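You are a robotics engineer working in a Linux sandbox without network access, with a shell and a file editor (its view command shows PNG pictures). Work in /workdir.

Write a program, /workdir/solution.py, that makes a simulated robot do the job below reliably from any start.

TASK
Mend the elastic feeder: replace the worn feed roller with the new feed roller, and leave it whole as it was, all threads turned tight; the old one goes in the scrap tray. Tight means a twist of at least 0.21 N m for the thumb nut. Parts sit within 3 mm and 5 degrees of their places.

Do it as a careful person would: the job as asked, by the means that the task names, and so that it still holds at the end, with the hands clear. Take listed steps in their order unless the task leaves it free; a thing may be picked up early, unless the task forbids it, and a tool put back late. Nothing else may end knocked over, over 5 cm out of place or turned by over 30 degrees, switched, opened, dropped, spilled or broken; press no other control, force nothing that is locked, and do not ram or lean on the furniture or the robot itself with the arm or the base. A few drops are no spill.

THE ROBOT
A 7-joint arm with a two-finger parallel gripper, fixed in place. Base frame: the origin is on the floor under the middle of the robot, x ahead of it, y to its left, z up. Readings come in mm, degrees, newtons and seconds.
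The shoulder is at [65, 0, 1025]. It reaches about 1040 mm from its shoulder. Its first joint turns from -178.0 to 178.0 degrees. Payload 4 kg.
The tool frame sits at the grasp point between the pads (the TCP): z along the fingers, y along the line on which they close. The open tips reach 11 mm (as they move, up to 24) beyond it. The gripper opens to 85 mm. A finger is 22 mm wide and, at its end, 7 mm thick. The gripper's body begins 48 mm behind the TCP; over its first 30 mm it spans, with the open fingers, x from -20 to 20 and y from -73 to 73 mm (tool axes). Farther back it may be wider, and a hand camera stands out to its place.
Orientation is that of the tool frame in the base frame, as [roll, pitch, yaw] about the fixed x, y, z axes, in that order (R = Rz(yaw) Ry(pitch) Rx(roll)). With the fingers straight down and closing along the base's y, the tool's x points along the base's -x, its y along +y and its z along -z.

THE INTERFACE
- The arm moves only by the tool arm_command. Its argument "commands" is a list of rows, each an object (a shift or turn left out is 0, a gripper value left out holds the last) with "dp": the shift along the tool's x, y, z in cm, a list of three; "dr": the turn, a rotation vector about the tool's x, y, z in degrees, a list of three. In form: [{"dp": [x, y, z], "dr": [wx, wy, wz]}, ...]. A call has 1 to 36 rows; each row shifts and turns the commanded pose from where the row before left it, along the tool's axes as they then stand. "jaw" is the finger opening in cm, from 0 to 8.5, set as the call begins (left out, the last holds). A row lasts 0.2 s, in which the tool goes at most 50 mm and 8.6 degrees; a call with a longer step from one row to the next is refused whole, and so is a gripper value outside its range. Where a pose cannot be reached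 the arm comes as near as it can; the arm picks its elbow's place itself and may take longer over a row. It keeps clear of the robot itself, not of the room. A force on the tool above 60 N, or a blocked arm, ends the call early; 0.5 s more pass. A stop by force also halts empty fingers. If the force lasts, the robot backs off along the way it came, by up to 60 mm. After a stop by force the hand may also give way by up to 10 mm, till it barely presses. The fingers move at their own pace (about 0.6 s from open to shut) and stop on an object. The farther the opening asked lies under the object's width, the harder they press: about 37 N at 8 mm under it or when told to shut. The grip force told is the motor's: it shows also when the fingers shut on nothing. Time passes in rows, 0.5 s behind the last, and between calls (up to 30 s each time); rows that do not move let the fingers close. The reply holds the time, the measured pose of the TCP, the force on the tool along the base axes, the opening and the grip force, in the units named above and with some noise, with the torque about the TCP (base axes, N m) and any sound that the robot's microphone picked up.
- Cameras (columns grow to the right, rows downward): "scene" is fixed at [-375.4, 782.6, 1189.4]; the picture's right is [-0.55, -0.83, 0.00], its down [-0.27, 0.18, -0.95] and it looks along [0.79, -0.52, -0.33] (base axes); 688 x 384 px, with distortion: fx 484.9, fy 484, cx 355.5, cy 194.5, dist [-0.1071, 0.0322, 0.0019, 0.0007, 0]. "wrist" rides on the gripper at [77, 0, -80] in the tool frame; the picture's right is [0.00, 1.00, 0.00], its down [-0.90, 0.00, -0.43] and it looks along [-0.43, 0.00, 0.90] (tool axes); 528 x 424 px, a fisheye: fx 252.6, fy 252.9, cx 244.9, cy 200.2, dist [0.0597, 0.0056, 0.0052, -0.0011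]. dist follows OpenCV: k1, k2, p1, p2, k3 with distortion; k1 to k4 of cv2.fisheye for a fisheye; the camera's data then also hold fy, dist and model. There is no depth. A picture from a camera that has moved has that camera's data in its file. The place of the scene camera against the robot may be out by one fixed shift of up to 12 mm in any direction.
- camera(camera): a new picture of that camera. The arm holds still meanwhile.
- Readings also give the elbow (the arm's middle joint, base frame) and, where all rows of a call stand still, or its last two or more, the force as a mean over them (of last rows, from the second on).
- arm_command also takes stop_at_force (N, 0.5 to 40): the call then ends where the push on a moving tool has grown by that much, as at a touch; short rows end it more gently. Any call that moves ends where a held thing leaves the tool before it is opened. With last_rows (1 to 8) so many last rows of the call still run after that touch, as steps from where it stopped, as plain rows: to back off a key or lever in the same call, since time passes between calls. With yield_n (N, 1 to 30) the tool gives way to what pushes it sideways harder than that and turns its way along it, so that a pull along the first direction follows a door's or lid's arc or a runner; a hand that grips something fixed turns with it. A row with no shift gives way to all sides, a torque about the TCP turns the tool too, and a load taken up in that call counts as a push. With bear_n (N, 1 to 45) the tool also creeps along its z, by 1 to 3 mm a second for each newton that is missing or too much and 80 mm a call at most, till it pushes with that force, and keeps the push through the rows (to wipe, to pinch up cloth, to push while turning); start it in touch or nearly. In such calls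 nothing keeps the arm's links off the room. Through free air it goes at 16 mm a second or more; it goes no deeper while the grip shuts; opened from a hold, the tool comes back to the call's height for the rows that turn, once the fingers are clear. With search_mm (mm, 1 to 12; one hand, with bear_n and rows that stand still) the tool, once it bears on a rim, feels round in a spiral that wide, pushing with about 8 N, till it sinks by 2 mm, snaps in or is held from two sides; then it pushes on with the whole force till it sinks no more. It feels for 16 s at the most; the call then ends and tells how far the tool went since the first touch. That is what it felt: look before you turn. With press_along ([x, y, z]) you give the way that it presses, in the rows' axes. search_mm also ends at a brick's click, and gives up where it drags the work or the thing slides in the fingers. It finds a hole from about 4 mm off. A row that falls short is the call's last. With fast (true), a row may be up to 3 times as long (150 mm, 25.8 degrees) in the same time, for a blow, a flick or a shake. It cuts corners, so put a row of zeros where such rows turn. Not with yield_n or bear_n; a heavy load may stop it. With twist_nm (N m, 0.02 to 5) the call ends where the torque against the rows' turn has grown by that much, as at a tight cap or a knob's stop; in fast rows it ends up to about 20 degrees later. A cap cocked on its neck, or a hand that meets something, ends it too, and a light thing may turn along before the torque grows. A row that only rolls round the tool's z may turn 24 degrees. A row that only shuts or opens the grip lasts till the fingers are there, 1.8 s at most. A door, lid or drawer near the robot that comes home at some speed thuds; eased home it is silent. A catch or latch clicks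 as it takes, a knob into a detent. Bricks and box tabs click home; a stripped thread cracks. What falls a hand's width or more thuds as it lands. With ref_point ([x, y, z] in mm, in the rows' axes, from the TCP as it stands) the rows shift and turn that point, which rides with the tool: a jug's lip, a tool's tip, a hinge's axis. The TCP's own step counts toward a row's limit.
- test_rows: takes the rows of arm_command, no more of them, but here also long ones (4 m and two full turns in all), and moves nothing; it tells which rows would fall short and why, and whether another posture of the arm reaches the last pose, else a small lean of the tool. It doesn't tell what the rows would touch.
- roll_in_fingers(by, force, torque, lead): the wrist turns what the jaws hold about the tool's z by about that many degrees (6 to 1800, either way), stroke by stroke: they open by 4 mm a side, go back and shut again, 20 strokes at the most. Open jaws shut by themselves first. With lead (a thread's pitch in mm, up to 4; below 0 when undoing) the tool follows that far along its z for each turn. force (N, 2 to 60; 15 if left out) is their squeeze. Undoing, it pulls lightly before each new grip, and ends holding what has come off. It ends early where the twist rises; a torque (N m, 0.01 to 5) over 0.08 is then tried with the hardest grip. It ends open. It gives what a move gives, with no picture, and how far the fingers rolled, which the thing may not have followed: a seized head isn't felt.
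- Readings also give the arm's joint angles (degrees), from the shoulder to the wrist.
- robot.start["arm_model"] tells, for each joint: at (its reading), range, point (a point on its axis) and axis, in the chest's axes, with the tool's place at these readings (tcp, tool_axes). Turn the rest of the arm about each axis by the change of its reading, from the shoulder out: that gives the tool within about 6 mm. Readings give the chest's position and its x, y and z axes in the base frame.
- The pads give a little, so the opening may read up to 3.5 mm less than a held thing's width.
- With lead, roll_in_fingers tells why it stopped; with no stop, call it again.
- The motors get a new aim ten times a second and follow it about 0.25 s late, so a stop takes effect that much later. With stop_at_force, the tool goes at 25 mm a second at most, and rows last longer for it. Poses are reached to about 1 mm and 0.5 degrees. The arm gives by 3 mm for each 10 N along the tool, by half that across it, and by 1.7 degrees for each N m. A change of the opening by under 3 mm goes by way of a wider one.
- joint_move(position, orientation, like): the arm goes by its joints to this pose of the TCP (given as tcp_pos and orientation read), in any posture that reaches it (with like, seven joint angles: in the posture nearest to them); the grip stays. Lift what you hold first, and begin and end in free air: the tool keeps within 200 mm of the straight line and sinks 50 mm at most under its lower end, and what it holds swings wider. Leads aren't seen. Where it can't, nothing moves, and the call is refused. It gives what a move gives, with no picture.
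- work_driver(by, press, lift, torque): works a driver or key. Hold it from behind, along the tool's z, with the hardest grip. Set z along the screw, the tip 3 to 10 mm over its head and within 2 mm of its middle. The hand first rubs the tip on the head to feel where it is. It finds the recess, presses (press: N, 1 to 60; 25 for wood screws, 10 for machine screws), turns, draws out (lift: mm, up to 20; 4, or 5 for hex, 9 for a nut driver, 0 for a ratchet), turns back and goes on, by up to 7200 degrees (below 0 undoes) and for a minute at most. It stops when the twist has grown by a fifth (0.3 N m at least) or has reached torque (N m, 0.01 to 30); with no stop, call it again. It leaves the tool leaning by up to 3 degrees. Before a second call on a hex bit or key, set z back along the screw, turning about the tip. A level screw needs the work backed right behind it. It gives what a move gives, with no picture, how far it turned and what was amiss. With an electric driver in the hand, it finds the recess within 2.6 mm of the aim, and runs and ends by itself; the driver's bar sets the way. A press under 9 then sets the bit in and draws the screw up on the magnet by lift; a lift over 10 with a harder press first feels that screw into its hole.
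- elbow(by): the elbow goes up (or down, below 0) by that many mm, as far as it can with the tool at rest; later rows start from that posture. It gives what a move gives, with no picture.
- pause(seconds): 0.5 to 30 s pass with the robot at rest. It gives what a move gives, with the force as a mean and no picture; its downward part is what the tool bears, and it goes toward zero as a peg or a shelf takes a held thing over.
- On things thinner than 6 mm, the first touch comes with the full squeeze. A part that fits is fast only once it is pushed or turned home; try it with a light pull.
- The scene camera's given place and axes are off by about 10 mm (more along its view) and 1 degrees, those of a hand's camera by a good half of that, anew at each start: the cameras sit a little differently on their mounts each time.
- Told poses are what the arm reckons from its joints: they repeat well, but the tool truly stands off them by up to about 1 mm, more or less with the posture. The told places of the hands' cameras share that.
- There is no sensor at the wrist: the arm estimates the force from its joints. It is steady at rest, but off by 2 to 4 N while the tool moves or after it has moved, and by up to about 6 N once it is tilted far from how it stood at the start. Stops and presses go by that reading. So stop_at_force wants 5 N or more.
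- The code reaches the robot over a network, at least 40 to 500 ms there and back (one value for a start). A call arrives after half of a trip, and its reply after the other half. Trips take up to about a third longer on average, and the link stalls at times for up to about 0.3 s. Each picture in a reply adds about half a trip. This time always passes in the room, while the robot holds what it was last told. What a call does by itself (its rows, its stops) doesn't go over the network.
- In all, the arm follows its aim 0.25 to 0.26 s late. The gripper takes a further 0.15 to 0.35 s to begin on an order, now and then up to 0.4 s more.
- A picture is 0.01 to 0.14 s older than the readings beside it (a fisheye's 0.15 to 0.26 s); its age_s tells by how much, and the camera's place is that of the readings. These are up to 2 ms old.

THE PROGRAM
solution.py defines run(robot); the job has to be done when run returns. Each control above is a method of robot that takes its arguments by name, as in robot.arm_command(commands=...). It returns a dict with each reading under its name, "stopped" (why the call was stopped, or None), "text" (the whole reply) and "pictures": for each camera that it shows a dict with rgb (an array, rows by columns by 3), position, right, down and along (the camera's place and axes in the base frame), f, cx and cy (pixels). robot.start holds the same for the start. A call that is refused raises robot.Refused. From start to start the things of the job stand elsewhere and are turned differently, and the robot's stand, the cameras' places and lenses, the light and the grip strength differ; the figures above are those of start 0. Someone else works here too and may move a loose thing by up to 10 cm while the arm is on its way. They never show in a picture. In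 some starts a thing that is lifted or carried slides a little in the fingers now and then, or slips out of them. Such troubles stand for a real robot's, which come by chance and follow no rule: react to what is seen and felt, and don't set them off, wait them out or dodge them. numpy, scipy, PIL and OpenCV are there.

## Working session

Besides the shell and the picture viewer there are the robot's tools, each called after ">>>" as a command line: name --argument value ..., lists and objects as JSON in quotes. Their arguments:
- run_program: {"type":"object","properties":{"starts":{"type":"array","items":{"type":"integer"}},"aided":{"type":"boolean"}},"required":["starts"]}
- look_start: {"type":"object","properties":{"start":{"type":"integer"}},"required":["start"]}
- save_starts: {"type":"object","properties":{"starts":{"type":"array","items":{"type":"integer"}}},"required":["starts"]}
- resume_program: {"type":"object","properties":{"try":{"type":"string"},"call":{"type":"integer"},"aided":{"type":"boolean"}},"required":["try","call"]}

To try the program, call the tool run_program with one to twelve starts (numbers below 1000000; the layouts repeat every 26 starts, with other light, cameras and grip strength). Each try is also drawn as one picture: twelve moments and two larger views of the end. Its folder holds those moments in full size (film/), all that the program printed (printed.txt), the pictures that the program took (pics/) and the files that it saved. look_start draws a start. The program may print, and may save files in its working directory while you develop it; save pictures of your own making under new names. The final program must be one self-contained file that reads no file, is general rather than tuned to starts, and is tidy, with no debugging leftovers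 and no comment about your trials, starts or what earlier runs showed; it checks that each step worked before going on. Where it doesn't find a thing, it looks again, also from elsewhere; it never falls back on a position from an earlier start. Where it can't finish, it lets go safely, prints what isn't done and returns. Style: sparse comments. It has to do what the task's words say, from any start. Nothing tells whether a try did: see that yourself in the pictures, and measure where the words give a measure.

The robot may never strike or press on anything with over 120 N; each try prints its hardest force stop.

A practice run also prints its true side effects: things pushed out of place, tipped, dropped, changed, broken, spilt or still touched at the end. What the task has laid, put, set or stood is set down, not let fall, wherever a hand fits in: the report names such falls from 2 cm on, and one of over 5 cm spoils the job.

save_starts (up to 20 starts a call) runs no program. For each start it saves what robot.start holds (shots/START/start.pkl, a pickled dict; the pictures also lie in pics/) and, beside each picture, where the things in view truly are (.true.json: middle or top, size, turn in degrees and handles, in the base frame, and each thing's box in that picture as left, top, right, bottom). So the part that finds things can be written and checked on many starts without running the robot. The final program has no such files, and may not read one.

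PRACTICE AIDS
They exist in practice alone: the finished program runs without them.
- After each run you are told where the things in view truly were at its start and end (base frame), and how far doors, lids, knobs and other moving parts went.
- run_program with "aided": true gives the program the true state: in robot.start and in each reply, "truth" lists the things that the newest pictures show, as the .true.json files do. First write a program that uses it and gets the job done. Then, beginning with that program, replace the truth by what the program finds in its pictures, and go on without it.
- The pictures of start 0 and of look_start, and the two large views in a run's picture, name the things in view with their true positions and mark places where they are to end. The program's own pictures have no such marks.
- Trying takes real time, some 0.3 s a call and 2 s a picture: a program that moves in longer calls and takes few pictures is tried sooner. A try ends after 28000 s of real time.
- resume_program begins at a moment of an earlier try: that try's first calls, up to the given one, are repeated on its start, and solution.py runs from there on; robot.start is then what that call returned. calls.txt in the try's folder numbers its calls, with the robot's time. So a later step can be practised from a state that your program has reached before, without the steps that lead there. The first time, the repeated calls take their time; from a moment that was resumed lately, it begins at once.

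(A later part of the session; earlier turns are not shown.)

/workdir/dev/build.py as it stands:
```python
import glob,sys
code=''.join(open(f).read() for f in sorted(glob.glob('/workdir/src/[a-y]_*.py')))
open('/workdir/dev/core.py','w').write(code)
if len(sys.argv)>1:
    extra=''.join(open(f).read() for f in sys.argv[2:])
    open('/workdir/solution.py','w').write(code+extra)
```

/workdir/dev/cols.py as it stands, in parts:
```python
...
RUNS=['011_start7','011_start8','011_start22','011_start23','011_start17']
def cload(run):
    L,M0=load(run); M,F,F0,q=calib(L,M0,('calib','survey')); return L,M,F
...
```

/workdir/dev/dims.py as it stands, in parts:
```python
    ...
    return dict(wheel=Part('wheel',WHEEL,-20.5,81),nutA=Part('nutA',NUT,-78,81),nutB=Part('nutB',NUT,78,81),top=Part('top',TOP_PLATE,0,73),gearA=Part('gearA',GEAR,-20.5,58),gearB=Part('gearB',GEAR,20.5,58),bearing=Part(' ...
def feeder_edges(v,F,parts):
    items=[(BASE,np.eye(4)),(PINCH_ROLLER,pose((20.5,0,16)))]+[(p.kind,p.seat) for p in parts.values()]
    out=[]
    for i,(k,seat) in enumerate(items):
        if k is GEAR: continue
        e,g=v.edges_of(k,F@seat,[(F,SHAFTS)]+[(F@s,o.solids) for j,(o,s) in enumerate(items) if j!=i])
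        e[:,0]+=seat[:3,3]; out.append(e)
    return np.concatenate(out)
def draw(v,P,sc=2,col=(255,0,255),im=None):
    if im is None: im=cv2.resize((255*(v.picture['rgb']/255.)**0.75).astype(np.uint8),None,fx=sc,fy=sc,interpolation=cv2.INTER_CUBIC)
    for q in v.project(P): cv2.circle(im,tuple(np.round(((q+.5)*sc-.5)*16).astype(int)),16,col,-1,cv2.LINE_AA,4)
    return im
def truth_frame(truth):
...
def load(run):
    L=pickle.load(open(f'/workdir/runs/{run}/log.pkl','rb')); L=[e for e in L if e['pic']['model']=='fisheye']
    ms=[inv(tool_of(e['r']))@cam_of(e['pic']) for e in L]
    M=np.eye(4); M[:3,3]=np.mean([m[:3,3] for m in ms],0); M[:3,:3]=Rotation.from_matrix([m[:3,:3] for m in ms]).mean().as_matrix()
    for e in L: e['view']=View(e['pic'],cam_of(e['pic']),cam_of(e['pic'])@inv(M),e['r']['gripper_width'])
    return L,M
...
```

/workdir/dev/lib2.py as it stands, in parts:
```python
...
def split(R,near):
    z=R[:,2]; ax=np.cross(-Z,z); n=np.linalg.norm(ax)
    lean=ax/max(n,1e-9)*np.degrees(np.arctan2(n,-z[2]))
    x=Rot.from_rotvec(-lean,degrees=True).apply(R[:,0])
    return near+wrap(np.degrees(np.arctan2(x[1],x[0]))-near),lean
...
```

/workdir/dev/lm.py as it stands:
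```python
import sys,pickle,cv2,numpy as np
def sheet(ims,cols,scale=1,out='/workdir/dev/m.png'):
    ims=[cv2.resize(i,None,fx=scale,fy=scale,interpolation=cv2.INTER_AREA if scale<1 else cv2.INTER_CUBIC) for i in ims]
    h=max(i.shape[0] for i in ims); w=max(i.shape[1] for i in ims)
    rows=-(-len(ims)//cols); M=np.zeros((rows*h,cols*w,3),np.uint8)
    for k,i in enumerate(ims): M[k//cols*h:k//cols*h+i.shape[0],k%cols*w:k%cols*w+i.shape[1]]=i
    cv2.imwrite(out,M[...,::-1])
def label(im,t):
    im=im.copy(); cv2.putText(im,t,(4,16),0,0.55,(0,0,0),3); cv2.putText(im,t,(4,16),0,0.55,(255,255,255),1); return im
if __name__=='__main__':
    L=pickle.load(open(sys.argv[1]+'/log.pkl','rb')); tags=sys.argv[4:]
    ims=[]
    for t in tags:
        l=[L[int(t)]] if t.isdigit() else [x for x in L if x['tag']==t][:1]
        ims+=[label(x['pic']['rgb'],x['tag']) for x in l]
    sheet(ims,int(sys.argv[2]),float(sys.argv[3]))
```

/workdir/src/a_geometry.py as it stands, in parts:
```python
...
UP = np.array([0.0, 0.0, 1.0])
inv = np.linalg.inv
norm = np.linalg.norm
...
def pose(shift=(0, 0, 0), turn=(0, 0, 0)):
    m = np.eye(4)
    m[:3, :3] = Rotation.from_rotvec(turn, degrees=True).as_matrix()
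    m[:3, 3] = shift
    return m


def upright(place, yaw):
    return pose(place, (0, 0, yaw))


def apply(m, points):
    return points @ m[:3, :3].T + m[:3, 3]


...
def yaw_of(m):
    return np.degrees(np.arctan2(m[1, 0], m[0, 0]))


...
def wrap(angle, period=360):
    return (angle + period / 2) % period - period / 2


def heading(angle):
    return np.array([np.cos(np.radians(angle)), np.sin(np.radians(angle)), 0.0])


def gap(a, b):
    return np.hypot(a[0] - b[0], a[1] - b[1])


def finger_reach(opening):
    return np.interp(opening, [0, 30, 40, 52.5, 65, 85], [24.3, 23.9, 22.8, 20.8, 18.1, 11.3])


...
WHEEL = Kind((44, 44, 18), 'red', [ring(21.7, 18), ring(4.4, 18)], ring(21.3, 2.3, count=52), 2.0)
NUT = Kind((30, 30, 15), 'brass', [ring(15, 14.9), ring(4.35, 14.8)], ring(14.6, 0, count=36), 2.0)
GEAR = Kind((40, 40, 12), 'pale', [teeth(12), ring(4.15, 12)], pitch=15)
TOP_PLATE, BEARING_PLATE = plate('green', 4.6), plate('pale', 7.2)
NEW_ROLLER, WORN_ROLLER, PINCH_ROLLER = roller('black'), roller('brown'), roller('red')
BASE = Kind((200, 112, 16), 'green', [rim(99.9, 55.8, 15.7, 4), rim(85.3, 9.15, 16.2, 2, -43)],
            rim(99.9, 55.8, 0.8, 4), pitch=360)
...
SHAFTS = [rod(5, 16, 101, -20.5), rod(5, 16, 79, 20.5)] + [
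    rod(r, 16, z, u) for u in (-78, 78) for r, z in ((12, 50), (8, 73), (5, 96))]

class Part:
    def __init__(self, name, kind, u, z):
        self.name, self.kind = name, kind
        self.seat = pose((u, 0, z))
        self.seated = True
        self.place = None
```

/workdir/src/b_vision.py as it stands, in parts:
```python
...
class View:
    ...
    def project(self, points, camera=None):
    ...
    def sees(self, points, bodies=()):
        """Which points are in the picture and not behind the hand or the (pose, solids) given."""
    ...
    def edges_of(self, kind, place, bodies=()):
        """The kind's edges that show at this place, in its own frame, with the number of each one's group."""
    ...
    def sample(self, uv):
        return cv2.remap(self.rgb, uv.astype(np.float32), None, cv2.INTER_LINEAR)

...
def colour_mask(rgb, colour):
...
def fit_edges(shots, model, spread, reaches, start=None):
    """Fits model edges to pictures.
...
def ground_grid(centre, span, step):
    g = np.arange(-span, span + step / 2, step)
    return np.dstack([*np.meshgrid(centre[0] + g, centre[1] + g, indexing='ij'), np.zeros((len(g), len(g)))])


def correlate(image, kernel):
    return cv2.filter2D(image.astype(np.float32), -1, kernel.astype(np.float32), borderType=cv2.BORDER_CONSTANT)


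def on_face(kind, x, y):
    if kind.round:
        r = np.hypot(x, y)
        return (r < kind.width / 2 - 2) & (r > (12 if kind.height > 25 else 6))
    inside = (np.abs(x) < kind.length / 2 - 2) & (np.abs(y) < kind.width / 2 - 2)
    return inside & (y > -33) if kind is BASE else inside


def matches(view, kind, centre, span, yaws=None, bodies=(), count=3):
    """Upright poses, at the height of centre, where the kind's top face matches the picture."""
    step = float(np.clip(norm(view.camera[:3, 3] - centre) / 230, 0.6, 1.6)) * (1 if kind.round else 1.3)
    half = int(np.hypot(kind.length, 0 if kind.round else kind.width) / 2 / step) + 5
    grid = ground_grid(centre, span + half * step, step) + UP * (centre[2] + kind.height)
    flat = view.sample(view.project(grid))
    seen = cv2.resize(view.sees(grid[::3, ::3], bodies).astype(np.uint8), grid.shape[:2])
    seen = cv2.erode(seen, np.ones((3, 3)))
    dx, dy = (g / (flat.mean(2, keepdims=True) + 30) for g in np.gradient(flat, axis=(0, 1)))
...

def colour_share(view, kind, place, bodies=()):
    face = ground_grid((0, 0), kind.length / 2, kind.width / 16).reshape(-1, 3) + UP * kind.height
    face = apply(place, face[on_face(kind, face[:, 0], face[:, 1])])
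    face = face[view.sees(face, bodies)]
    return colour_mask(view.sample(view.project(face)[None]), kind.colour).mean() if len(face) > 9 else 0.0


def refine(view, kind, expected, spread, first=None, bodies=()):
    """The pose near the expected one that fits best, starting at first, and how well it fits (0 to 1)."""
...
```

```bash
cd /workdir/dev; python -c "
import pickle
L=pickle.load(open('../runs/011_start7/log.pkl','rb'))
print([l['tag'] for l in L])
print(L[8]['r']['text'])
for t in L[3]['truth']: print({k:v for k,v in t.items() if k!='box'})
"; python lm.py 011_start7 3 1 survey calib; ls /workdir/runs
```

```text
['survey', 'survey', 'survey', 'calib', 'calib', 'calib', 'calib', 'wheel:above', 'wheel:gripped', 'wheel:lifted', 'wheel:lowered', 'wheel:parked', 'nutA:above', 'nutA:loosened', 'nutA:off', 'nutA:lifted', 'nutA:lowered', 'nutA:parked', 'nutB:above', 'nutB:off', 'nutB:lifted', 'nutB:lowered', 'nutB:parked', 'top:above', 'top:gripped', 'top:lifted', 'top:lowered', 'top:parked', 'gearA:above', 'gearA:gripped', 'gearA:lifted', 'gearA:lowered', 'gearA:parked', 'gearB:above', 'gearB:gripped', 'gearB:lifted', 'gearB:lowered', 'gearB:parked', 'bearing:above', 'bearing:gripped', 'bearing:lifted', 'bearing:lowered', 'bearing:parked', 'worn:above', 'worn:gripped', 'worn:lifted', 'worn:lowered', 'worn:parked', 'new:fetch', 'new:regripped', 'new:hover', 'new:insert', 'new:fitted', 'bearing:fetch', 'bearing:regripped', 'bearing:hover', 'bearing:insert', 'bearing:fitted', 'gearB:fetch', 'gearB:regripped', 'gearB:hover', 'gearB:insert', 'gearB:fitted', 'gearA:fetch', 'gearA:regripped', 'gearA:hover', 'gearA:insert', 'gearA:fitted', 'top:fetch', 'top:regripped', 'top:hover', 'top:insert', 'top:fitted', 'nutB:fetch', 'nutB:regripped', 'nutB:hover', 'nutB:insert',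 'nutB:screw', 'nutB:screw', 'nutB:screw', 'nutB:screw', 'nutB:screw', 'nutB:screw', 'nutB:tight', 'nutA:fetch', 'nutA:regripped', 'nutA:hover', 'nutA:insert', 'nutA:screw', 'nutA:screw', 'nutA:screw', 'nutA:screw', 'nutA:screw', 'nutA:screw', 'nutA:tight', 'wheel:fetch', 'wheel:regripped', 'wheel:hover', 'wheel:insert', 'wheel:fitted', 'end']
time: 39.5
tcp_pos: [432.4, -456.9, 810.2]
orientation: [180.0, 0.1, -2.4]
wrist_force: [0.4, -0.9, -1.3]
mean force: [0.07, -0.55, -0.39]
ft_torque: [0.2, 0.09, -0.01]
gripper_width: 44.1
grip_force: 41.9
joint angles: [-51.5, 50.8, -1.1, 72.1, 1.1, 57.1, 47.8]
elbow: [259.0, -259.0, 1290.9]
joints allow a turn about the tool's z of: [260.0, -160.0]
chest position: [-0.2, 0.1, 1024.7]
chest axes: [[1.0, 0.0, 0.0], [0.0, 1.0, 0.0], [0.0, 0.0, 1.0]]
{'name': 'elastic feeder base', 'centre': [412.0, -456.0, 754.0], 'size': [200.0, 112.0, 101.0], 'yaw': 178.0, 'tilt': 0, 'foot_top_z': [704.0, 805.0]}
{'name': 'feed roller', 'centre': [255.0, -602.0, 719.0], 'size': [40.0, 39.0, 30.0], 'yaw': -91.0, 'tilt': 0, 'foot_top_z': [704.0, 734.0]}
{'name': 'pinch roller', 'centre': [391.0, -456.0, 735.0], 'size': [40.0, 39.0, 30.0], 'yaw': 178.0, 'tilt': 0, 'foot_top_z': [720.0, 750.0]}
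{'name': 'bearing plate', 'centre': [412.0, -456.0, 758.0], 'size': [190.0, 52.0, 8.0], 'yaw': 178.0, 'tilt': 0, 'foot_top_z': [754.0, 762.0]}
{'name': 'gear', 'centre': [432.0, -457.0, 768.0], 'size': [40.0, 39.0, 12.0], 'yaw': 178.0, 'tilt': 0, 'foot_top_z': [762.0, 774.0]}
{'name': 'gear', 'centre': [391.0, -456.0, 768.0], 'size': [40.0, 39.0, 12.0], 'yaw': -175.0, 'tilt': 0, 'foot_top_z': [762.0, 774.0]}
{'name': 'top plate', 'centre': [412.0, -456.0, 781.0], 'size': [190.0, 52.0, 8.0], 'yaw': 178.0, 'tilt': 0, 'foot_top_z': [777.0, 785.0]}
{'name': 'hand wheel', 'centre': [432.0, -457.0, 794.0], 'size': [44.0, 44.0, 18.0], 'yaw': 178.0, 'tilt': 0, 'foot_top_z': [785.0, 803.0]}
{'name': 'thumb nut', 'centre': [490.0, -460.0, 792.0], 'size': [30.0, 30.0, 15.0], 'yaw': 178.0, 'tilt': 0, 'foot_top_z': [785.0, 800.0]}
{'name': 'thumb nut', 'centre': [334.0, -453.0, 792.0], 'size': [30.0, 30.0, 15.0], 'yaw': 178.0, 'tilt': 0, 'foot_top_z': [785.0, 800.0]}
{'name': 'worn feed roller', 'centre': [432.0, -457.0, 735.0], 'size': [40.0, 39.0, 30.0], 'yaw': 178.0, 'tilt': 0, 'foot_top_z': [720.0, 750.0]}
{'name': 'scrap', 'top': [40.0, -560.0, 708.0], 'size': [114.0, 94.0], 'yaw': 180.0}
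{'name': 'iron plug', 'centre': [740.0, -520.0, 725.0], 'size': [36.0, 36.0, 41.0], 'yaw': 0.0, 'tilt': 0, 'foot_top_z': [705.0, 745.0]}
{'name': 'scrap tray', 'centre': [40.0, -560.0, 720.0], 'size': [120.0, 100.0, 32.0], 'yaw': 180.0, 'tilt': 0, 'foot_top_z': [704.0, 736.0]}
{'name': 'poly mailer', 'centre': [480.0, -848.0, 734.0], 'corners': [[287.0, -705.0, 733.0], [273.0, -972.0, 733.0], [673.0, -991.0, 735.0], [687.0, -724.0, 733.0]], 'top_z': 737.0, 'own_corners': [[273.0, -972.0, 733.0], [673.0, -991.0, 735.0], [687.0, -724.0, 733.0], [287.0, -705.0, 733.0]], 'lies_open': 1.0}
{'name': 'banded mailer bundle', 'centre': [480.0, -850.0, 718.0], 'size': [400.0, 270.0, 29.0], 'yaw': -4.0, 'tilt': 0, 'foot_top_z': [704.0, 733.0]}
002_start1
004_start5
005_start15
006_start15
007_start15
008_start15
009_start15
009_start3
010_start0
010_start12
010_start16
010_start17
010_start19
010_start22
010_start23
010_start25
010_start4
010_start5
010_start7
010_start8
011_start17
011_start22
011_start23
011_start7
011_start8Traceback (most recent call last):
  File "/workdir/dev/lm.py", line 11, in <module>
    L=pickle.load(open(sys.argv[1]+'/log.pkl','rb')); tags=sys.argv[4:]
                  ~~~~^^^^^^^^^^^^^^^^^^^^^^^^^^^^^
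FileNotFoundError: [Errno 2] No such file or directory: '011_start7/log.pkl'
```

```bash
cd /workdir/dev; python lm.py ../runs/011_start7 3 1 0 1 2 3 4 5 7 bearing:above new:hover
```

```text
(no output)
```

View /workdir/dev/m.png

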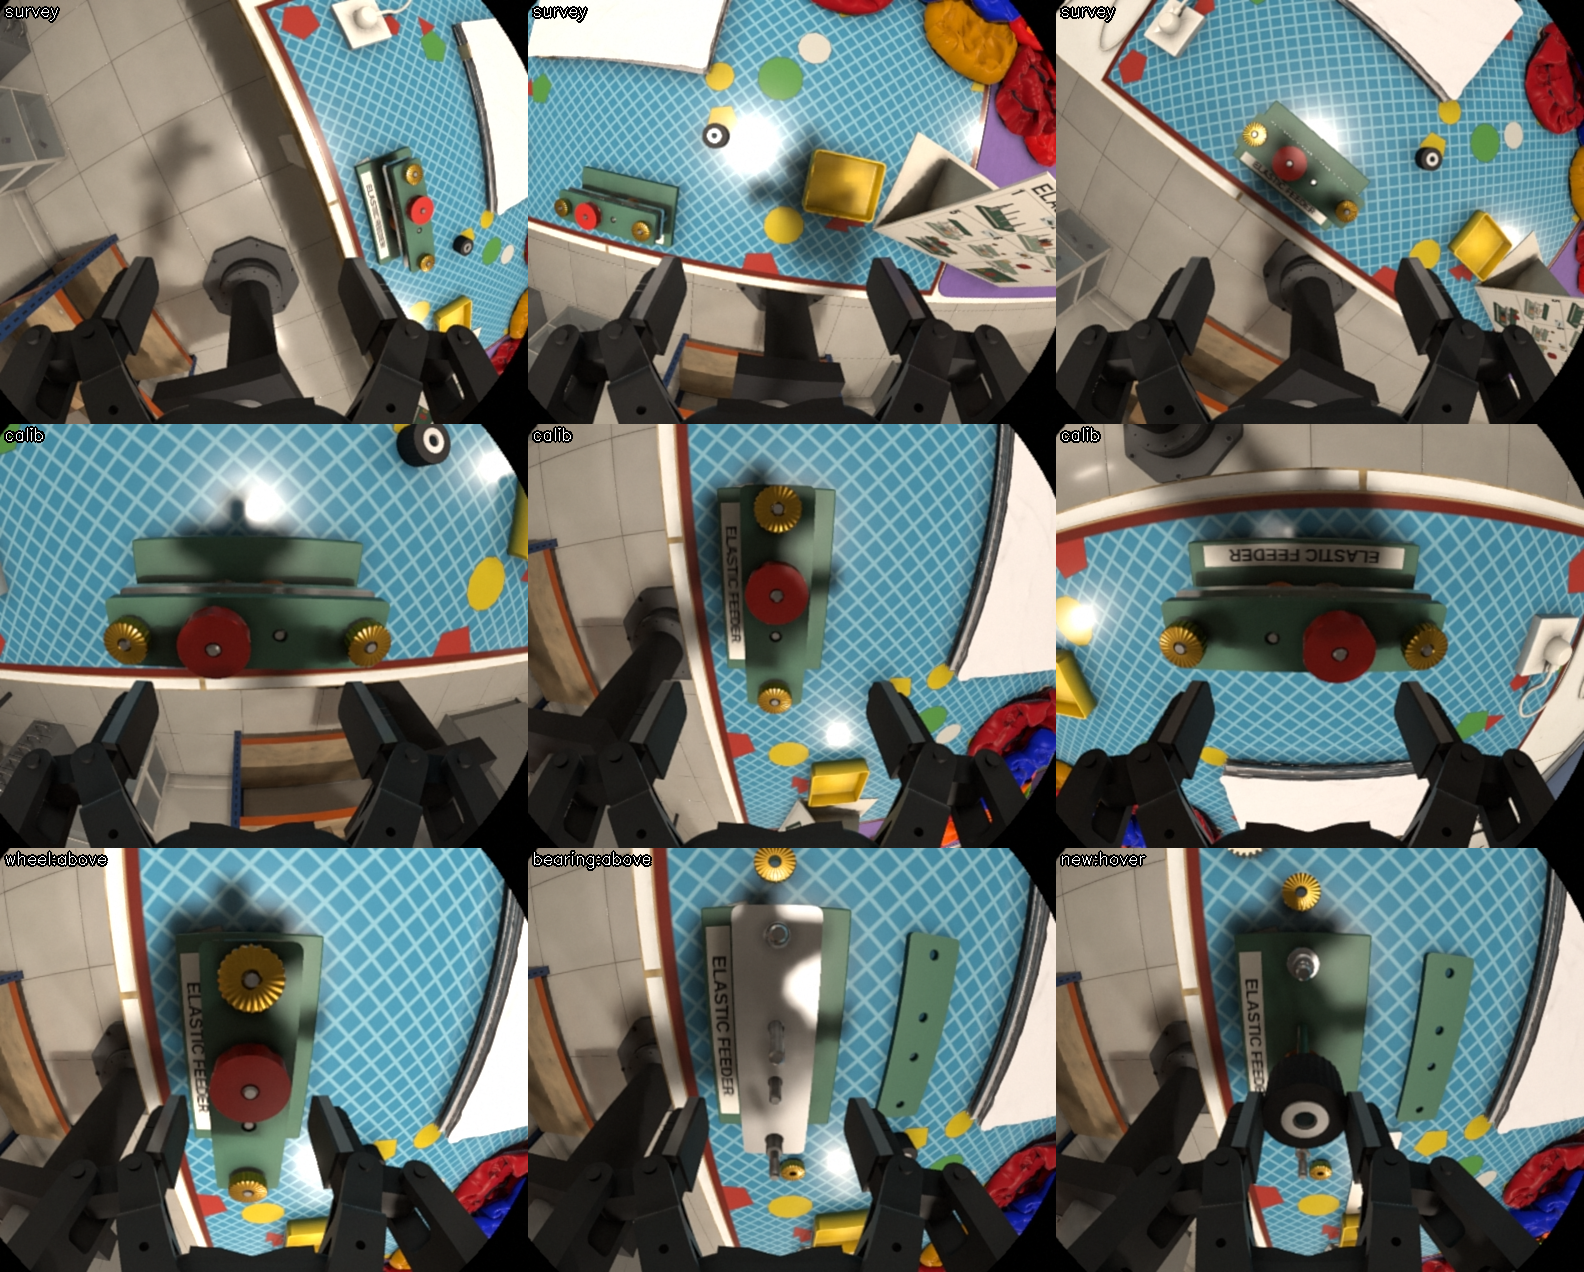

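```bash
cd /workdir && python - <<'EOF'
import re
s=open('src/b_vision.py').read()
a=s.index('def matches('); b=s.index('def colour_share(')
new='''def face_maps(view, kind, grid, bodies):
    """The picture laid on a level grid: the grain of its edges (two maps) and the kind's colour."""
    flat = view.sample(view.project(grid))
    seen = cv2.resize(view.sees(grid[::3, ::3], bodies).astype(np.uint8), grid.shape[:2])
    seen = cv2.erode(seen, np.ones((3, 3)))
    dx, dy = (g / (flat.mean(2, keepdims=True) + 30) for g in np.gradient(flat, axis=(0, 1)))
    gain = seen / ((dx * dx + dy * dy).sum(2) + 0.06 ** 2)
    return (gain * (dx * dx - dy * dy).sum(2), gain * (2 * dx * dy).sum(2),
            colour_mask(flat, kind.colour) * seen + 0.5 * (1 - seen))


def face_score(maps, kind, place, half, step):
    grain = np.zeros((2, 2 * half + 1, 2 * half + 1))
    for edges in kind.top:
        tangent = edges[:, 1] @ place[:3, :3].T
        twice = 2 * np.arctan2(tangent[:, 1], tangent[:, 0])
        cell = tuple(np.round(apply(place, edges[:, 0])[:, :2] / step).astype(int).T + half)
        for kernel, part in zip(grain, (np.cos(twice), np.sin(twice))):
            np.add.at(kernel, cell, -part / len(edges) / len(kind.top))
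    local = apply(inv(place), ground_grid((0, 0), half * step, step))
    face = on_face(kind, local[..., 0], local[..., 1])
    edge = sum(correlate(m, cv2.GaussianBlur(k, (0, 0), 0.6)) for m, k in zip(maps, grain))
    return edge * correlate(maps[2], face / face.sum())


def matches(view, items, centre, span, yaws, bodies=(), count=3):
    """Upright poses, level with centre, where the top faces of the (kind, seat) items match the picture."""
    size = max(abs(seat[0, 3]) + np.hypot(kind.length, 0 if kind.round else kind.width) / 2 for kind, seat in items)
    step = float(np.clip(norm(view.camera[:3, 3] - centre) / 230, 0.6, 1.6)) * (1 if size < 30 else 1.5)
    half = int(size / step) + 5
    grid = ground_grid(centre, span + half * step, step) + UP * centre[2]
    maps = [face_maps(view, kind, grid + UP * (seat[2, 3] + kind.height), bodies) for kind, seat in items]
    best, best_yaw = np.zeros(grid.shape[:2]), np.zeros(grid.shape[:2])
    for yaw in yaws:
        score = np.mean([face_score(m, kind, upright((0, 0, 0), yaw) @ seat, half, step)
                         for m, (kind, seat) in zip(maps, items)], 0)
        best_yaw[score > best] = yaw
        best = np.maximum(best, score)
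    best[norm(grid - centre, axis=2) > span] = 0
    found = []
    while len(found) < count and best.max() > 0.08:
        cell = np.unravel_index(best.argmax(), best.shape)
        found.append(upright(grid[cell], best_yaw[cell]))
        best[norm(grid - grid[cell], axis=2) < 6] = 0
    return found


'''
s=s[:a]+new+s[b:]
s+='''

def sightings(view, kind, centre, span, yaws=None, bodies=(), count=3):
    """Things of this kind that lie flat within span of centre and level with it: (pose, quality), the best first."""
    if yaws is None:
        yaws = np.arange(0, kind.pitch, 2.5) if kind.pitch else [0.0]
    spread = [4, 4, 0.4, 0.3, 0.3, 5 if kind.pitch else 0.01]
    found = [refine(view, kind, first, spread, bodies=bodies)
             for first in matches(view, [(kind, np.eye(4))], centre, span, yaws, bodies, count)]
    return sorted(found, key=lambda s: -s[1])
'''
open('src/b_vision.py','w').write(s)
s=open('src/a_geometry.py').read()
a=s.index('class Part:')
s=s[:a].rstrip('\n')+'\n'
open('src/a_geometry.py','w').write(s)
open('src/c_feeder.py','w').write('''

# ---------------------------------------------------------------- the feeder

class Part:
    def __init__(self, name, kind, seat=None, seated=True):
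        self.name, self.kind, self.seat, self.seated = name, kind, seat, seated
        self.place = None


class Feeder:
    """Its frame has x along the plates and the origin on the bench, under the middle of the base."""

    def __init__(self):
        self.pose = None
        self.wheel = Part('hand wheel', WHEEL, pose((-20.5, 0, 81)))
        self.nuts = [Part('thumb nut', NUT, pose((u, 0, 81))) for u in (-78, 78)]
        self.top = Part('top plate', TOP_PLATE, pose((0, 0, 73)))
        self.gears = [Part('gear', GEAR, upright((u, 0, 58), yaw)) for u, yaw in ((-20.5, 0), (20.5, 7.5))]
        self.bearing = Part('bearing plate', BEARING_PLATE, pose((0, 0, 50)))
        self.worn = Part('worn feed roller', WORN_ROLLER, pose((-20.5, 0, 16)))
        self.new = Part('new feed roller', NEW_ROLLER, pose((-20.5, 0, 16)), seated=False)
        self.stack = [self.wheel, *self.nuts, self.top, *self.gears, self.bearing]
        self.parts = [*self.stack, self.worn, self.new]

    def items(self):
        fixed = [(BASE, np.eye(4)), (PINCH_ROLLER, pose((20.5, 0, 16)))]
        return fixed + [(part.kind, part.seat) for part in self.parts if part.seated]

    def bodies(self, at, without=None):
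        return [(at, SHAFTS)] + [(at @ seat, kind.solids) for kind, seat in self.items() if seat is not without]

    def edges(self, view, at, bodies=()):
        items, found = self.items(), []
        for kind, seat in items:
            if kind is not GEAR:
                others = [(at @ s, k.solids) for k, s in items if s is not seat]
                edges = view.edges_of(kind, at @ seat, [(at, SHAFTS), *others, *bodies])[0]
                edges[:, 0] += seat[:3, 3]
                found.append(edges)
        return np.concatenate(found)

    def fit(self, view, at, bodies=(), rise=0.01):
        """The pose near the one given that fits the picture best, and how well it fits (0 to 1)."""
        for reaches in ((6, 4, 3), (2, 1.5, 1.5)):
            edges = self.edges(view, at, bodies)
            if len(edges) < 30:
                return at, 0.0
            x, found = fit_edges([(view, edges)], lambda x: [(view.camera, at @ upright(x[:3], x[3]))],
                                 [4, 4, rise, 2], reaches)
            at = at @ upright(x[:3], x[3])
        return at, agreement(edges, found)

    def search(self, view, centre, span, yaws, bodies=(), rise=0.01):
        items = self.items()
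        plates = [seat[2, 3] for kind, seat in items if not kind.round and kind is not BASE]
        showing = [(kind, seat) for kind, seat in items if kind is BASE or seat[2, 3] >= max(plates, default=0)]
        found = [self.fit(view, at, bodies, rise) for at in matches(view, showing, centre, span, yaws, bodies)]
        return max(found, key=lambda s: s[1], default=(None, 0.0))


def agreement(edges, found):
    """The share found of the lengthwise or of the crosswise edges, whichever is less."""
    weights = edges[:, 1, :2] ** 2
    return (found @ weights / np.maximum(weights.sum(0), 15)).min()
''')
EOF
python dev/build.py; cd dev; sed -i 's/^def mkparts.*/def mkparts(): pass/; /return dict(wheel=Part/d' dims.py; python - <<'EOF'
s=open('/workdir/dev/dims.py').read()
a=s.index('def feeder_edges'); b=s.index('def draw')
s=s[:a]+"def feeder_edges(v,F,parts): return Feeder().edges(v,F)\n"+s[b:]
open('/workdir/dev/dims.py','w').write(s)
EOF
cat > t_acq.py <<'EOF'
from cols import *
import glob,time
for run in sorted(glob.glob('/workdir/runs/01[01]_*')):
    run=run.split('/')[-1]; L,M0=load(run); F0=truth_frame(L[6]['truth']); o='%-12s'%run; fd=Feeder(); t0=time.time()
    for e in L[:3]:
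        v=e['view']; c=np.r_[v.camera[:2,3],700+81]
        S=sightings(v,WHEEL,c,450)
        o+=' |'
        for p,q in S[:2]:
            if q<0.25: continue
            F,Q=fd.search(v,p[:3,3]-UP*81,30,np.arange(0,360,4),rise=10)
            o+=' w%.2f'%q+(' Q%.2f %.0f %.0f z%.0f'%(Q,gap(F[:3,3],F0[:3,3]),wrap(yaw_of(F)-yaw_of(F0)),F[2,3]-704) if F is not None else ' -')
    print(o,'t%.0f'%(time.time()-t0),flush=True)
EOF
python t_acq.py
```

```text
010_start0   | w0.82 Q0.75 1 -1 z-0 w0.80 Q0.74 1 -1 z-0 | w0.84 Q0.67 8 -1 z-3 w0.47 - | w0.70 Q0.62 4 -1 z0 w0.31 - t18
010_start12  | w0.84 Q0.64 2 -0 z-5 w0.83 Q0.65 2 -0 z-5 | w0.86 Q0.74 2 -0 z-5 | w0.43 - w0.32 Q0.65 1 -0 z-4 t15
010_start16  | w0.79 Q0.69 9 0 z6 w0.79 Q0.69 9 0 z6 | w0.77 Q0.65 7 -0 z3 w0.40 - | w0.52 - w0.41 - t18
010_start17  | w0.80 Q0.72 1 -1 z-13 w0.36 - | w0.76 Q0.69 2 -0 z-13 w0.33 Q0.29 389 -13 z-13 | w0.36 - w0.32 - t18
010_start19  | w0.73 Q0.65 6 -1 z-9 w0.25 Q0.65 6 -1 z-9 | w0.62 Q0.65 3 0 z-16 w0.61 Q0.65 3 0 z-16 | w0.65 Q0.59 5 -0 z-9 t16
010_start22  | w0.80 Q0.76 1 0 z-17 w0.79 Q0.76 1 0 z-17 | w0.80 Q0.65 3 0 z-20 w0.79 Q0.65 3 0 z-20 | w0.39 - t15
010_start23  | w0.84 Q0.66 1 -0 z-7 w0.84 Q0.66 1 -0 z-7 | w0.85 Q0.72 2 -0 z-11 w0.84 Q0.72 2 -0 z-11 | w0.66 Q0.69 1 -0 z-8 w0.43 - t19
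010_start25  | w0.85 Q0.70 2 -1 z-7 w0.41 Q0.26 754 139 z-1 | w0.81 Q0.76 11 -1 z-7 w0.80 Q0.76 11 -1 z-7 | w0.67 Q0.65 8 -1 z-4 w0.34 - t22
010_start4   | w0.84 Q0.72 5 -0 z1 w0.83 Q0.72 5 -0 z1 | w0.80 Q0.65 5 -0 z2 w0.78 Q0.65 5 -0 z2 | w0.69 Q0.65 5 -0 z4 t17
010_start5   | w0.72 Q0.60 2 0 z7 w0.44 Q0.25 700 -44 z0 | w0.72 Q0.55 4 0 z8 w0.72 Q0.55 4 0 z8 | w0.52 Q0.64 3 0 z10 w0.48 - t19
010_start7   | w0.79 Q0.73 5 -0 z5 w0.77 Q0.73 5 -0 z5 | w0.82 Q0.69 2 -0 z4 w0.42 Q0.22 710 -23 z-4 | w0.49 - w0.44 Q0.61 3 -0 z6 t24
010_start8   | w0.81 Q0.67 7 -0 z-2 w0.36 Q0.18 581 -2 z-7 | w0.82 Q0.68 9 0 z2 w0.28 Q0.68 9 0 z2 | w0.39 - w0.31 Q0.63 8 0 z2 t21
011_start17  | w0.80 Q0.72 1 -1 z-13 w0.33 - | w0.77 Q0.68 2 -0 z-13 w0.33 Q0.29 388 -13 z-13 | w0.46 Q0.23 324 11 z2 w0.33 - t19
011_start22  | w0.80 Q0.76 1 0 z-17 w0.79 Q0.76 1 0 z-17 | w0.80 Q0.65 3 0 z-20 w0.79 Q0.65 3 0 z-20 | w0.39 - t16
011_start23  | w0.84 Q0.66 1 -0 z-7 w0.84 Q0.66 1 -0 z-7 | w0.84 Q0.72 1 -0 z-11 w0.83 Q0.72 1 -0 z-11 | w0.62 Q0.70 1 -0 z-8 w0.42 Q0.28 423 72 z-5 t19
011_start7   | w0.80 Q0.73 5 -0 z5 w0.79 Q0.73 5 -0 z5 | w0.82 Q0.68 2 -0 z4 w0.46 Q0.20 709 -24 z-3 | w0.47 - w0.43 Q0.61 3 -0 z5 t18
011_start8   | w0.81 Q0.68 7 -0 z-2 w0.36 Q0.18 581 -2 z-7 | w0.82 Q0.68 9 0 z2 w0.28 Q0.68 9 0 z2 | w0.41 - w0.32 Q0.64 8 0 z2 t18
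```

```bash
cd /workdir/dev; cat > t_trk.py <<'EOF'
from cols import *
import time
rng=np.random.default_rng(0)
def parts_of(fd): return dict(wheel=fd.wheel,nutA=fd.nuts[0],nutB=fd.nuts[1],top=fd.top,gearA=fd.gears[0],gearB=fd.gears[1],bearing=fd.bearing,worn=fd.worn,new=fd.new)
def walk(run):
    L,M,F=cload(run); fd=Feeder(); P=parts_of(fd)
    for e in L[7:]:
        if ':' not in e['tag']: continue
        n,t=e['tag'].split(':')
        if t in('lifted','off'): P[n].seated=False
        if t in('fitted','tight'): P[n].seated=True
        yield e,n,t,fd,P,F
if __name__=='__main__':
  for run in RUNS:
    print(run); o={}; bad=[]; T=0
    for e,n,t,fd,P,F in walk(run):
        if t not in('above','hover','fitted','lifted'): continue
        v=e['view']; k=P[n].kind; bodies=[]
        if t in('hover','lifted'): bodies=[(v.tool@pose((0,0,k.bite+finger_reach(k.width)),(180,0,0)),k.solids)]
        try: Ft=truth_frame(e['truth'])
        except: continue
        t0=time.time()
        p,q=fd.fit(v,F@upright([*rng.normal(0,1.5,2),0],rng.normal(0,.7)),bodies); T=max(T,time.time()-t0)
        d=inv(Ft)@p; o.setdefault(t,[]).append('%s %.2f(%.1f,%.1f,%.1f)'%(n[:1]+n[-1],q,d[0,3],d[1,3],yaw_of(d)))
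        for i in range(3):
            p,q=fd.fit(v,F@upright(heading(rng.choice([0,90,180,270,rng.uniform(0,360)]))*rng.uniform(4,40),0),bodies)
            if gap(p[:3,3],Ft[:3,3])>2.5: bad.append((round(q,2),e['tag'],np.round((inv(Ft)@p)[:2,3],0).tolist()))
    for t,l in o.items(): print('  ',t,' '.join(l))
    print('   false',sorted(bad)[::-1][:5],'T %.2f'%T,flush=True)
EOF
python t_trk.py
```

```text
011_start7
   above wl 0.69(0.0,-0.2,-0.0) nA 0.58(0.2,-0.3,0.1) nB 0.60(-0.1,-0.3,-0.3) tp 0.70(0.0,-0.1,-0.4) gA 0.70(-0.5,-0.0,-0.3) gB 0.70(-0.2,0.0,-0.4) bg 0.72(0.1,-0.2,-0.9) wn 0.72(-0.4,-0.1,-0.9)
   lifted wl 0.62(-0.2,0.1,-0.0) nA 0.58(0.4,-0.3,0.1) nB 0.51(0.8,0.1,-0.1) tp 0.00(2.6,0.1,-0.4) gA 0.68(-0.3,-0.1,-0.3) gB 0.70(-0.3,-0.0,-0.9) bg 0.00(1.5,-0.2,-1.0) wn 0.69(-0.6,-0.5,-0.9)
   hover nw 0.67(-0.2,-0.3,-0.7) bg 0.00(-1.1,-0.3,-1.0) gB 0.73(-0.2,-0.5,-0.8) gA 0.71(-0.1,-0.4,-0.9) tp 0.00(0.2,0.1,-1.0) nB 0.65(0.4,-0.4,0.1) nA 0.56(0.2,0.4,0.2) wl 0.64(-0.8,-0.7,0.2)
   fitted nw 0.68(-0.1,-0.1,-0.9) bg 0.71(0.1,-0.5,-0.9) gB 0.70(-0.1,-0.2,-0.8) gA 0.69(-0.2,-0.6,-0.8) tp 0.69(0.0,-0.3,-0.9) wl 0.60(-0.3,-0.5,0.1)
   false [(np.float64(0.41), 'bearing:above', [-0.0, -22.0]), (np.float64(0.31), 'gearA:hover', [1.0, -32.0]), (np.float64(0.31), 'gearA:above', [5.0, -0.0]), (np.float64(0.3), 'bearing:fitted', [-14.0, -0.0]), (np.float64(0.29), 'gearA:fitted', [0.0, 21.0])] T 0.04
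011_start8
   above wl 0.74(0.1,1.0,-0.1) nA 0.57(0.2,1.0,-0.1) nB 0.68(-0.5,1.0,-0.1) tp 0.70(-0.0,1.0,0.0) gA 0.72(-0.1,1.0,0.0) gB 0.75(-0.0,0.8,-0.1) bg 0.75(-0.2,0.9,-0.0) wn 0.71(-0.2,0.8,0.0)
   lifted wl 0.72(-0.2,1.1,-0.0) nA 0.58(-0.2,0.7,0.1) nB 0.71(-0.4,1.0,0.1) tp 0.00(0.1,0.8,-0.2) gA 0.74(-0.1,0.9,0.1) gB 0.77(-0.4,0.9,-0.1) bg 0.00(0.5,4.0,1.6) wn 0.73(-0.1,0.6,0.9)
   hover nw 0.73(-0.2,0.9,-0.0) bg 0.00(-3.4,4.6,2.1) gB 0.76(0.0,0.7,0.0) gA 0.73(0.3,1.1,0.7) tp 0.00(-2.5,4.7,-0.0) nB 0.67(0.2,0.8,-0.1) nA 0.50(-0.0,0.8,0.1) wl 0.63(0.2,0.4,-0.1)
   fitted nw 0.73(-0.3,0.7,-0.1) bg 0.72(0.4,0.6,0.1) gB 0.76(0.4,1.1,0.1) gA 0.71(0.5,1.3,0.6) tp 0.67(-0.7,1.1,0.2) wl 0.69(0.2,0.8,-0.3)
   false [(np.float64(0.46), 'worn:lifted', [-0.0, 19.0]), (np.float64(0.38), 'gearA:fitted', [0.0, 19.0]), (np.float64(0.36), 'gearA:hover', [0.0, 19.0]), (np.float64(0.35), 'gearB:lifted', [-13.0, 1.0]), (np.float64(0.35), 'gearB:above', [-0.0, -20.0])] T 0.04
011_start22
   above wl 0.69(1.0,0.3,-0.1) nA 0.59(0.9,0.1,-0.1) nB 0.65(0.2,0.3,-0.2) tp 0.72(0.5,0.2,0.2) gA 0.69(0.4,0.3,0.2) gB 0.71(0.4,0.3,0.1) bg 0.72(0.5,0.4,0.1) wn 0.64(0.2,0.2,0.2)
   lifted wl 0.70(0.5,0.2,-0.0) nA 0.63(0.7,0.1,-0.2) nB 0.66(0.5,0.6,0.1) tp 0.06(0.0,0.8,0.1) gA 0.72(0.3,0.3,-0.4) gB 0.73(0.7,0.3,0.1) bg 0.06(-0.0,0.4,0.1) wn 0.62(0.6,0.5,-0.8)
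   hover nw 0.59(1.1,0.4,-0.9) bg 0.06(0.8,1.2,-0.9) gB 0.74(1.0,0.6,-0.7) gA 0.64(-0.4,0.8,-0.9) tp 0.06(0.0,-0.7,-0.0) nB 0.59(0.2,0.3,-0.2) nA 0.52(-0.3,1.3,0.5) wl 0.63(0.5,1.1,0.2)
   fitted nw 0.63(0.4,0.5,-0.8) bg 0.68(0.7,-0.0,-0.7) gB 0.72(0.5,-0.6,-0.8) gA 0.62(0.7,0.7,0.1) tp 0.70(0.6,0.4,0.3) wl 0.73(0.7,0.2,0.0)
   false [(np.float64(0.36), 'gearA:lifted', [0.0, -23.0]), (np.float64(0.36), 'gearA:fitted', [1.0, -23.0]), (np.float64(0.34), 'worn:above', [41.0, 0.0]), (np.float64(0.34), 'nutA:lifted', [-3.0, 0.0]), (np.float64(0.33), 'new:fitted', [1.0, 19.0])] T 0.04
011_start23
   above wl 0.68(-0.4,-0.0,0.0) nA 0.66(-0.1,0.0,0.1) nB 0.69(-0.6,0.2,-0.3) tp 0.72(-0.4,0.2,-0.8) gA 0.77(-0.7,0.2,-0.5) gB 0.77(-0.6,-0.1,-0.6) bg 0.79(-0.5,0.1,-0.9) wn 0.73(-0.7,0.2,-0.8)
   lifted wl 0.74(-0.2,-0.1,0.0) nA 0.65(-0.2,0.0,0.0) nB 0.69(-0.4,0.1,-0.2) tp 0.06(-0.4,0.4,-0.6) gA 0.74(-0.6,0.1,-0.2) gB 0.81(-0.6,-0.1,-0.9) bg 0.12(-0.0,0.4,-0.8) wn 0.77(-0.4,0.9,-0.9)
   hover nw 0.75(-0.9,0.3,-0.9) bg 0.30(-2.1,2.2,2.3) gB 0.76(-0.0,0.5,-0.1) gA 0.73(-1.1,-0.2,0.1) tp 0.23(0.2,-0.0,-0.0) nB 0.67(-1.7,0.4,0.1) nA 0.67(-0.4,0.0,-0.3) wl 0.62(0.0,0.4,-0.2)
   fitted nw 0.68(-0.6,0.8,-0.8) bg 0.73(-0.3,0.3,-0.0) gB 0.75(-0.2,0.2,-0.0) gA 0.66(-0.1,0.0,-0.0) tp 0.64(-0.4,0.6,0.0) wl 0.63(0.0,0.6,0.1)
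   false [(np.float64(0.5), 'nutA:hover', [-1.0, -7.0]), (np.float64(0.44), 'bearing:hover', [-0.0, -19.0]), (np.float64(0.35), 'new:fitted', [40.0, 0.0]), (np.float64(0.35), 'gearA:above', [-1.0, -22.0]), (np.float64(0.34), 'top:hover', [-41.0, 0.0])] T 0.04
011_start17
   above wl 0.73(0.4,1.0,-0.2) nA 0.59(0.4,0.8,-0.1) nB 0.60(0.2,0.8,-0.5) tp 0.72(0.2,0.7,-0.1) gA 0.74(0.1,1.1,-0.1) gB 0.77(0.1,0.8,-0.1) bg 0.74(-0.1,0.9,-0.1) wn 0.72(-0.0,0.8,-0.1)
   lifted wl 0.74(0.4,1.0,-0.2) nA 0.64(0.3,0.7,-0.1) nB 0.65(0.5,1.0,0.2) tp 0.00(0.9,0.2,-0.2) gA 0.73(-0.1,0.9,-0.1) gB 0.77(0.2,1.0,-0.1) bg 0.05(0.2,4.4,0.1) wn 0.33(14.5,0.3,-0.2)
   hover nw 0.30(14.5,0.1,-0.3) bg 0.00(12.8,3.7,-0.5) gB 0.07(10.0,-0.1,-0.9) gA 0.37(8.2,-1.0,-0.6) tp 0.12(15.8,0.7,-1.1) nB 0.23(7.3,-0.6,-1.0) nA 0.20(12.7,0.4,-0.3) wl 0.31(6.6,-0.1,-1.1)
   fitted nw 0.22(12.6,0.1,-0.5) bg 0.17(13.4,0.1,-0.5) gB 0.10(7.8,0.3,-0.6) gA 0.30(6.4,0.1,-1.2) tp 0.17(13.2,0.7,-0.5) wl 0.25(9.7,-0.5,-1.1)
   false [(np.float64(0.38), 'worn:above', [0.0, 19.0]), (np.float64(0.35), 'nutA:hover', [37.0, 1.0]), (np.float64(0.33), 'gearB:lifted', [-20.0, 1.0]), (np.float64(0.33), 'gearB:hover', [-8.0, -14.0]), (np.float64(0.31), 'nutA:above', [35.0, 1.0])] T 0.04
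```

```bash
cd /workdir/dev; cat reach.py | head -30; cat > t_seat.py <<'EOF'
from t_trk import *
for run in RUNS:
    print(run); o={}; Fc=None; prev=None
    for e,n,t,fd,P,F in walk(run):
        if t not in('above','fitted','tight'): continue
        v=e['view']
        try: Ft=truth_frame(e['truth'])
        except: continue
        Fc,q=fd.fit(v,Ft)
        def chk(p,dz=0):
            k=p.kind; X=Fc@p.seat@pose(UP*dz)
            pl,q=refine(v,k,X,[.7,.7,3,.5,.5,5 if k is GEAR else .3],bodies=fd.bodies(Fc,p.seat)); d=inv(Fc@p.seat)@pl
            return '%.2f(%.1f%s)'%(q,d[2,3],',%.0f'%yaw_of(d) if k is GEAR else '')
        o.setdefault(t,[]).append(n[0]+n[-1]+' '+chk(P[n]))
        o.setdefault(t+'+6',[]).append(n[0]+n[-1]+' '+chk(P[n],6))
        if t=='above' and prev: o.setdefault('absent',[]).append(prev[0]+prev[-1]+' '+chk(P[prev]))
        prev=n
    for t,l in o.items(): print('  %-8s'%t,' '.join(l))
EOF
python t_seat.py
```

```text
import pickle, json, numpy as np
from scipy.spatial.transform import Rotation as Rot
for s in range(26):
    d=pickle.load(open(f'shots/{s}/start.pkl','rb'))
    th={}
    for c in ('scene','wrist'):
        for t in json.load(open(f'shots/{s}/pics/000_{c}.true.json'))['things']: th[t['name']]=t
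    b=th['elastic feeder base']; c=np.array(b['centre'][:2]); y=np.radians(b['yaw']); u=np.array([np.cos(y),np.sin(y)])
    P=np.array(d['arm_model']['point']); S=P[0,:2]
    r=lambda q: round(np.linalg.norm(np.array(q[:2])-S))
    w=d['pictures']['wrist']; R=Rot.from_euler('xyz',d['orientation'],degrees=True).as_matrix()
    print(s,'S',S,'L',np.linalg.norm(P[3]-P[1]).round(),np.linalg.norm(P[5]-P[3]).round(),'feeder',r(c),'nuts',r(c+78*u),r(c-78*u),'roller',r(th['feed roller']['centre']),round(np.linalg.norm(c-th['feed roller']['centre'][:2])),'tray',(r(th['scrap']['top']),round(np.linalg.norm(c-th['scrap']['top'][:2]))) if 'scrap' in th else None,
      (R.T@(w['position']-d['tcp_pos'])).round(1),(R.T@w['along']).round(3),w['f'],w['cx'],w['cy'],w['dist'][0])
011_start7
  above    wl 0.00(-0.0) nA 0.00(0.0) nB 0.00(-0.1) tp 0.51(0.2) gA 0.00(0.6,0) gB 0.00(0.2,0) bg 0.00(0.6) wn 0.00(0.1)
  above+6  wl 0.21(4.9) nA 0.20(4.5) nB 0.26(4.8) tp 0.54(0.7) gA 0.00(5.4,-0) gB 0.00(6.5,0) bg 0.00(0.9) wn 0.00(1.3)
  absent   wl 0.00(-0.7) nA 0.00(0.0) nB 0.00(-0.2) tp 0.02(1.5) gA 0.00(1.1,-0) gB 0.00(0.1,-0) bg 0.05(2.0)
  fitted   nw 0.00(-0.9) bg 0.00(0.5) gB 0.00(0.3,0) gA 0.00(0.4,0) tp 0.51(-0.1) wl 0.00(0.1)
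  fitted+6 nw 0.00(0.4) bg 0.17(5.4) gB 0.00(2.4,0) gA 0.00(5.9,0) tp 0.50(1.3) wl 0.25(4.5)
  tight    nB 0.00(-0.3) nA 0.00(0.2)
  tight+6  nB 0.07(5.4) nA 0.19(5.2)
011_start8
  above    wl 0.00(0.0) nA 0.00(0.2) nB 0.00(-0.0) tp 0.57(-0.2) gA 0.00(-0.1,0) gB 0.00(-0.1,0) bg 0.00(0.8) wn 0.00(-0.4)
  above+6  wl 0.27(5.4) nA 0.22(4.7) nB 0.22(6.1) tp 0.44(0.4) gA 0.00(5.1,0) gB 0.00(6.2,0) bg 0.00(0.9) wn 0.00(4.6)
  absent   wl 0.00(0.0) nA 0.00(0.0) nB 0.00(0.0) tp 0.01(-0.2) gA 0.00(0.3,-0) gB 0.00(0.0,0) bg 0.04(3.2)
  fitted   nw 0.00(-0.3) bg 0.00(0.5) gB 0.00(-0.4,-0) gA 0.00(-0.0,-0) tp 0.54(-0.3) wl 0.00(-0.6)
  fitted+6 nw 0.00(1.1) bg 0.00(0.8) gB 0.00(6.0,0) gA 0.00(5.1,-0) tp 0.36(2.3) wl 0.28(4.7)
  tight    nB 0.69(0.2) nA 0.00(-0.3)
  tight+6  nB 0.16(5.2) nA 0.24(4.0)
011_start22
  above    wl 0.00(-0.1) nA 0.00(0.1) nB 0.00(-0.1) tp 0.53(0.6) gA 0.00(-0.1,-0) gB 0.00(0.2,-0) bg 0.00(0.7) wn 0.00(-0.6)
  above+6  wl 0.22(5.9) nA 0.24(4.7) nB 0.22(5.1) tp 0.53(0.9) gA 0.00(5.3,0) gB 0.00(6.2,-0) bg 0.00(4.4) wn 0.00(1.0)
  absent   wl 0.00(0.9) nA 0.00(0.0) nB 0.00(-1.7) tp 0.01(-0.1) gA 0.00(0.6,-0) gB 0.00(0.4,-0) bg 0.00(2.0)
  fitted   nw 0.00(-0.7) bg 0.00(1.7) gB 0.00(-0.7,0) gA 0.00(-0.1,-0) tp 0.54(0.3) wl 0.00(-0.6)
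  fitted+6 nw 0.00(0.6) bg 0.00(3.0) gB 0.00(4.3,0) gA 0.00(4.4,0) tp 0.53(0.7) wl 0.23(6.2)
  tight    nB 0.00(-0.0) nA 0.00(0.2)
  tight+6  nB 0.17(5.0) nA 0.19(4.8)
011_start23
  above    wl 0.00(-0.0) nA 0.00(-0.2) nB 0.75(0.2) tp 0.54(0.2) gA 0.00(0.4,0) gB 0.00(-0.1,0) bg 0.00(0.4) wn 0.00(-0.1)
  above+6  wl 0.43(2.6) nA 0.19(5.1) nB 0.25(5.1) tp 0.48(3.1) gA 0.00(2.0,0) gB 0.00(6.1,0) bg 0.00(0.7) wn 0.00(1.6)
  absent   wl 0.00(-0.1) nA 0.00(0.0) nB 0.00(0.0) tp 0.00(0.4) gA 0.00(0.6,-0) gB 0.00(-0.0,0) bg 0.06(5.0)
  fitted   nw 0.00(0.0) bg 0.00(0.7) gB 0.00(0.8,-0) gA 0.00(-0.3,0) tp 0.51(0.6) wl 0.00(-0.3)
  fitted+6 nw 0.00(1.2) bg 0.00(1.3) gB 0.00(6.5,-0) gA 0.00(5.8,0) tp 0.51(0.9) wl 0.27(5.7)
  tight    nB 0.00(-0.1) nA 0.00(-0.7)
  tight+6  nB 0.16(4.8) nA 0.00(4.6)
011_start17
  above    wl 0.00(0.2) nA 0.00(-0.1) nB 0.00(0.2) tp 0.51(-0.0) gA 0.00(0.2,0) gB 0.00(0.2,0) bg 0.00(0.5) wn 0.00(-0.3)
  above+6  wl 0.49(2.4) nA 0.23(4.6) nB 0.21(5.2) tp 0.52(0.3) gA 0.00(5.6,-0) gB 0.00(6.1,0) bg 0.00(1.3) wn 0.00(1.3)
  absent   wl 0.00(0.4) nA 0.00(0.0) nB 0.10(0.0) tp 0.02(1.7) gA 0.00(1.1,-0) gB 0.00(-0.0,-0) bg 0.03(3.2)
  fitted   nw 0.00(-0.7) bg 0.00(-0.1) gB 0.00(0.4,0) gA 0.00(-0.0,-0) tp 0.08(0.1) wl 0.00(0.4)
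  fitted+6 nw 0.00(5.1) bg 0.00(6.0) gB 0.00(5.6,-0) gA 0.00(6.1,-0) tp 0.09(5.5) wl 0.13(4.2)
  tight    nB 0.00(-0.0) nA 0.66(0.3)
  tight+6  nB 0.00(5.8) nA 0.25(5.2)
```

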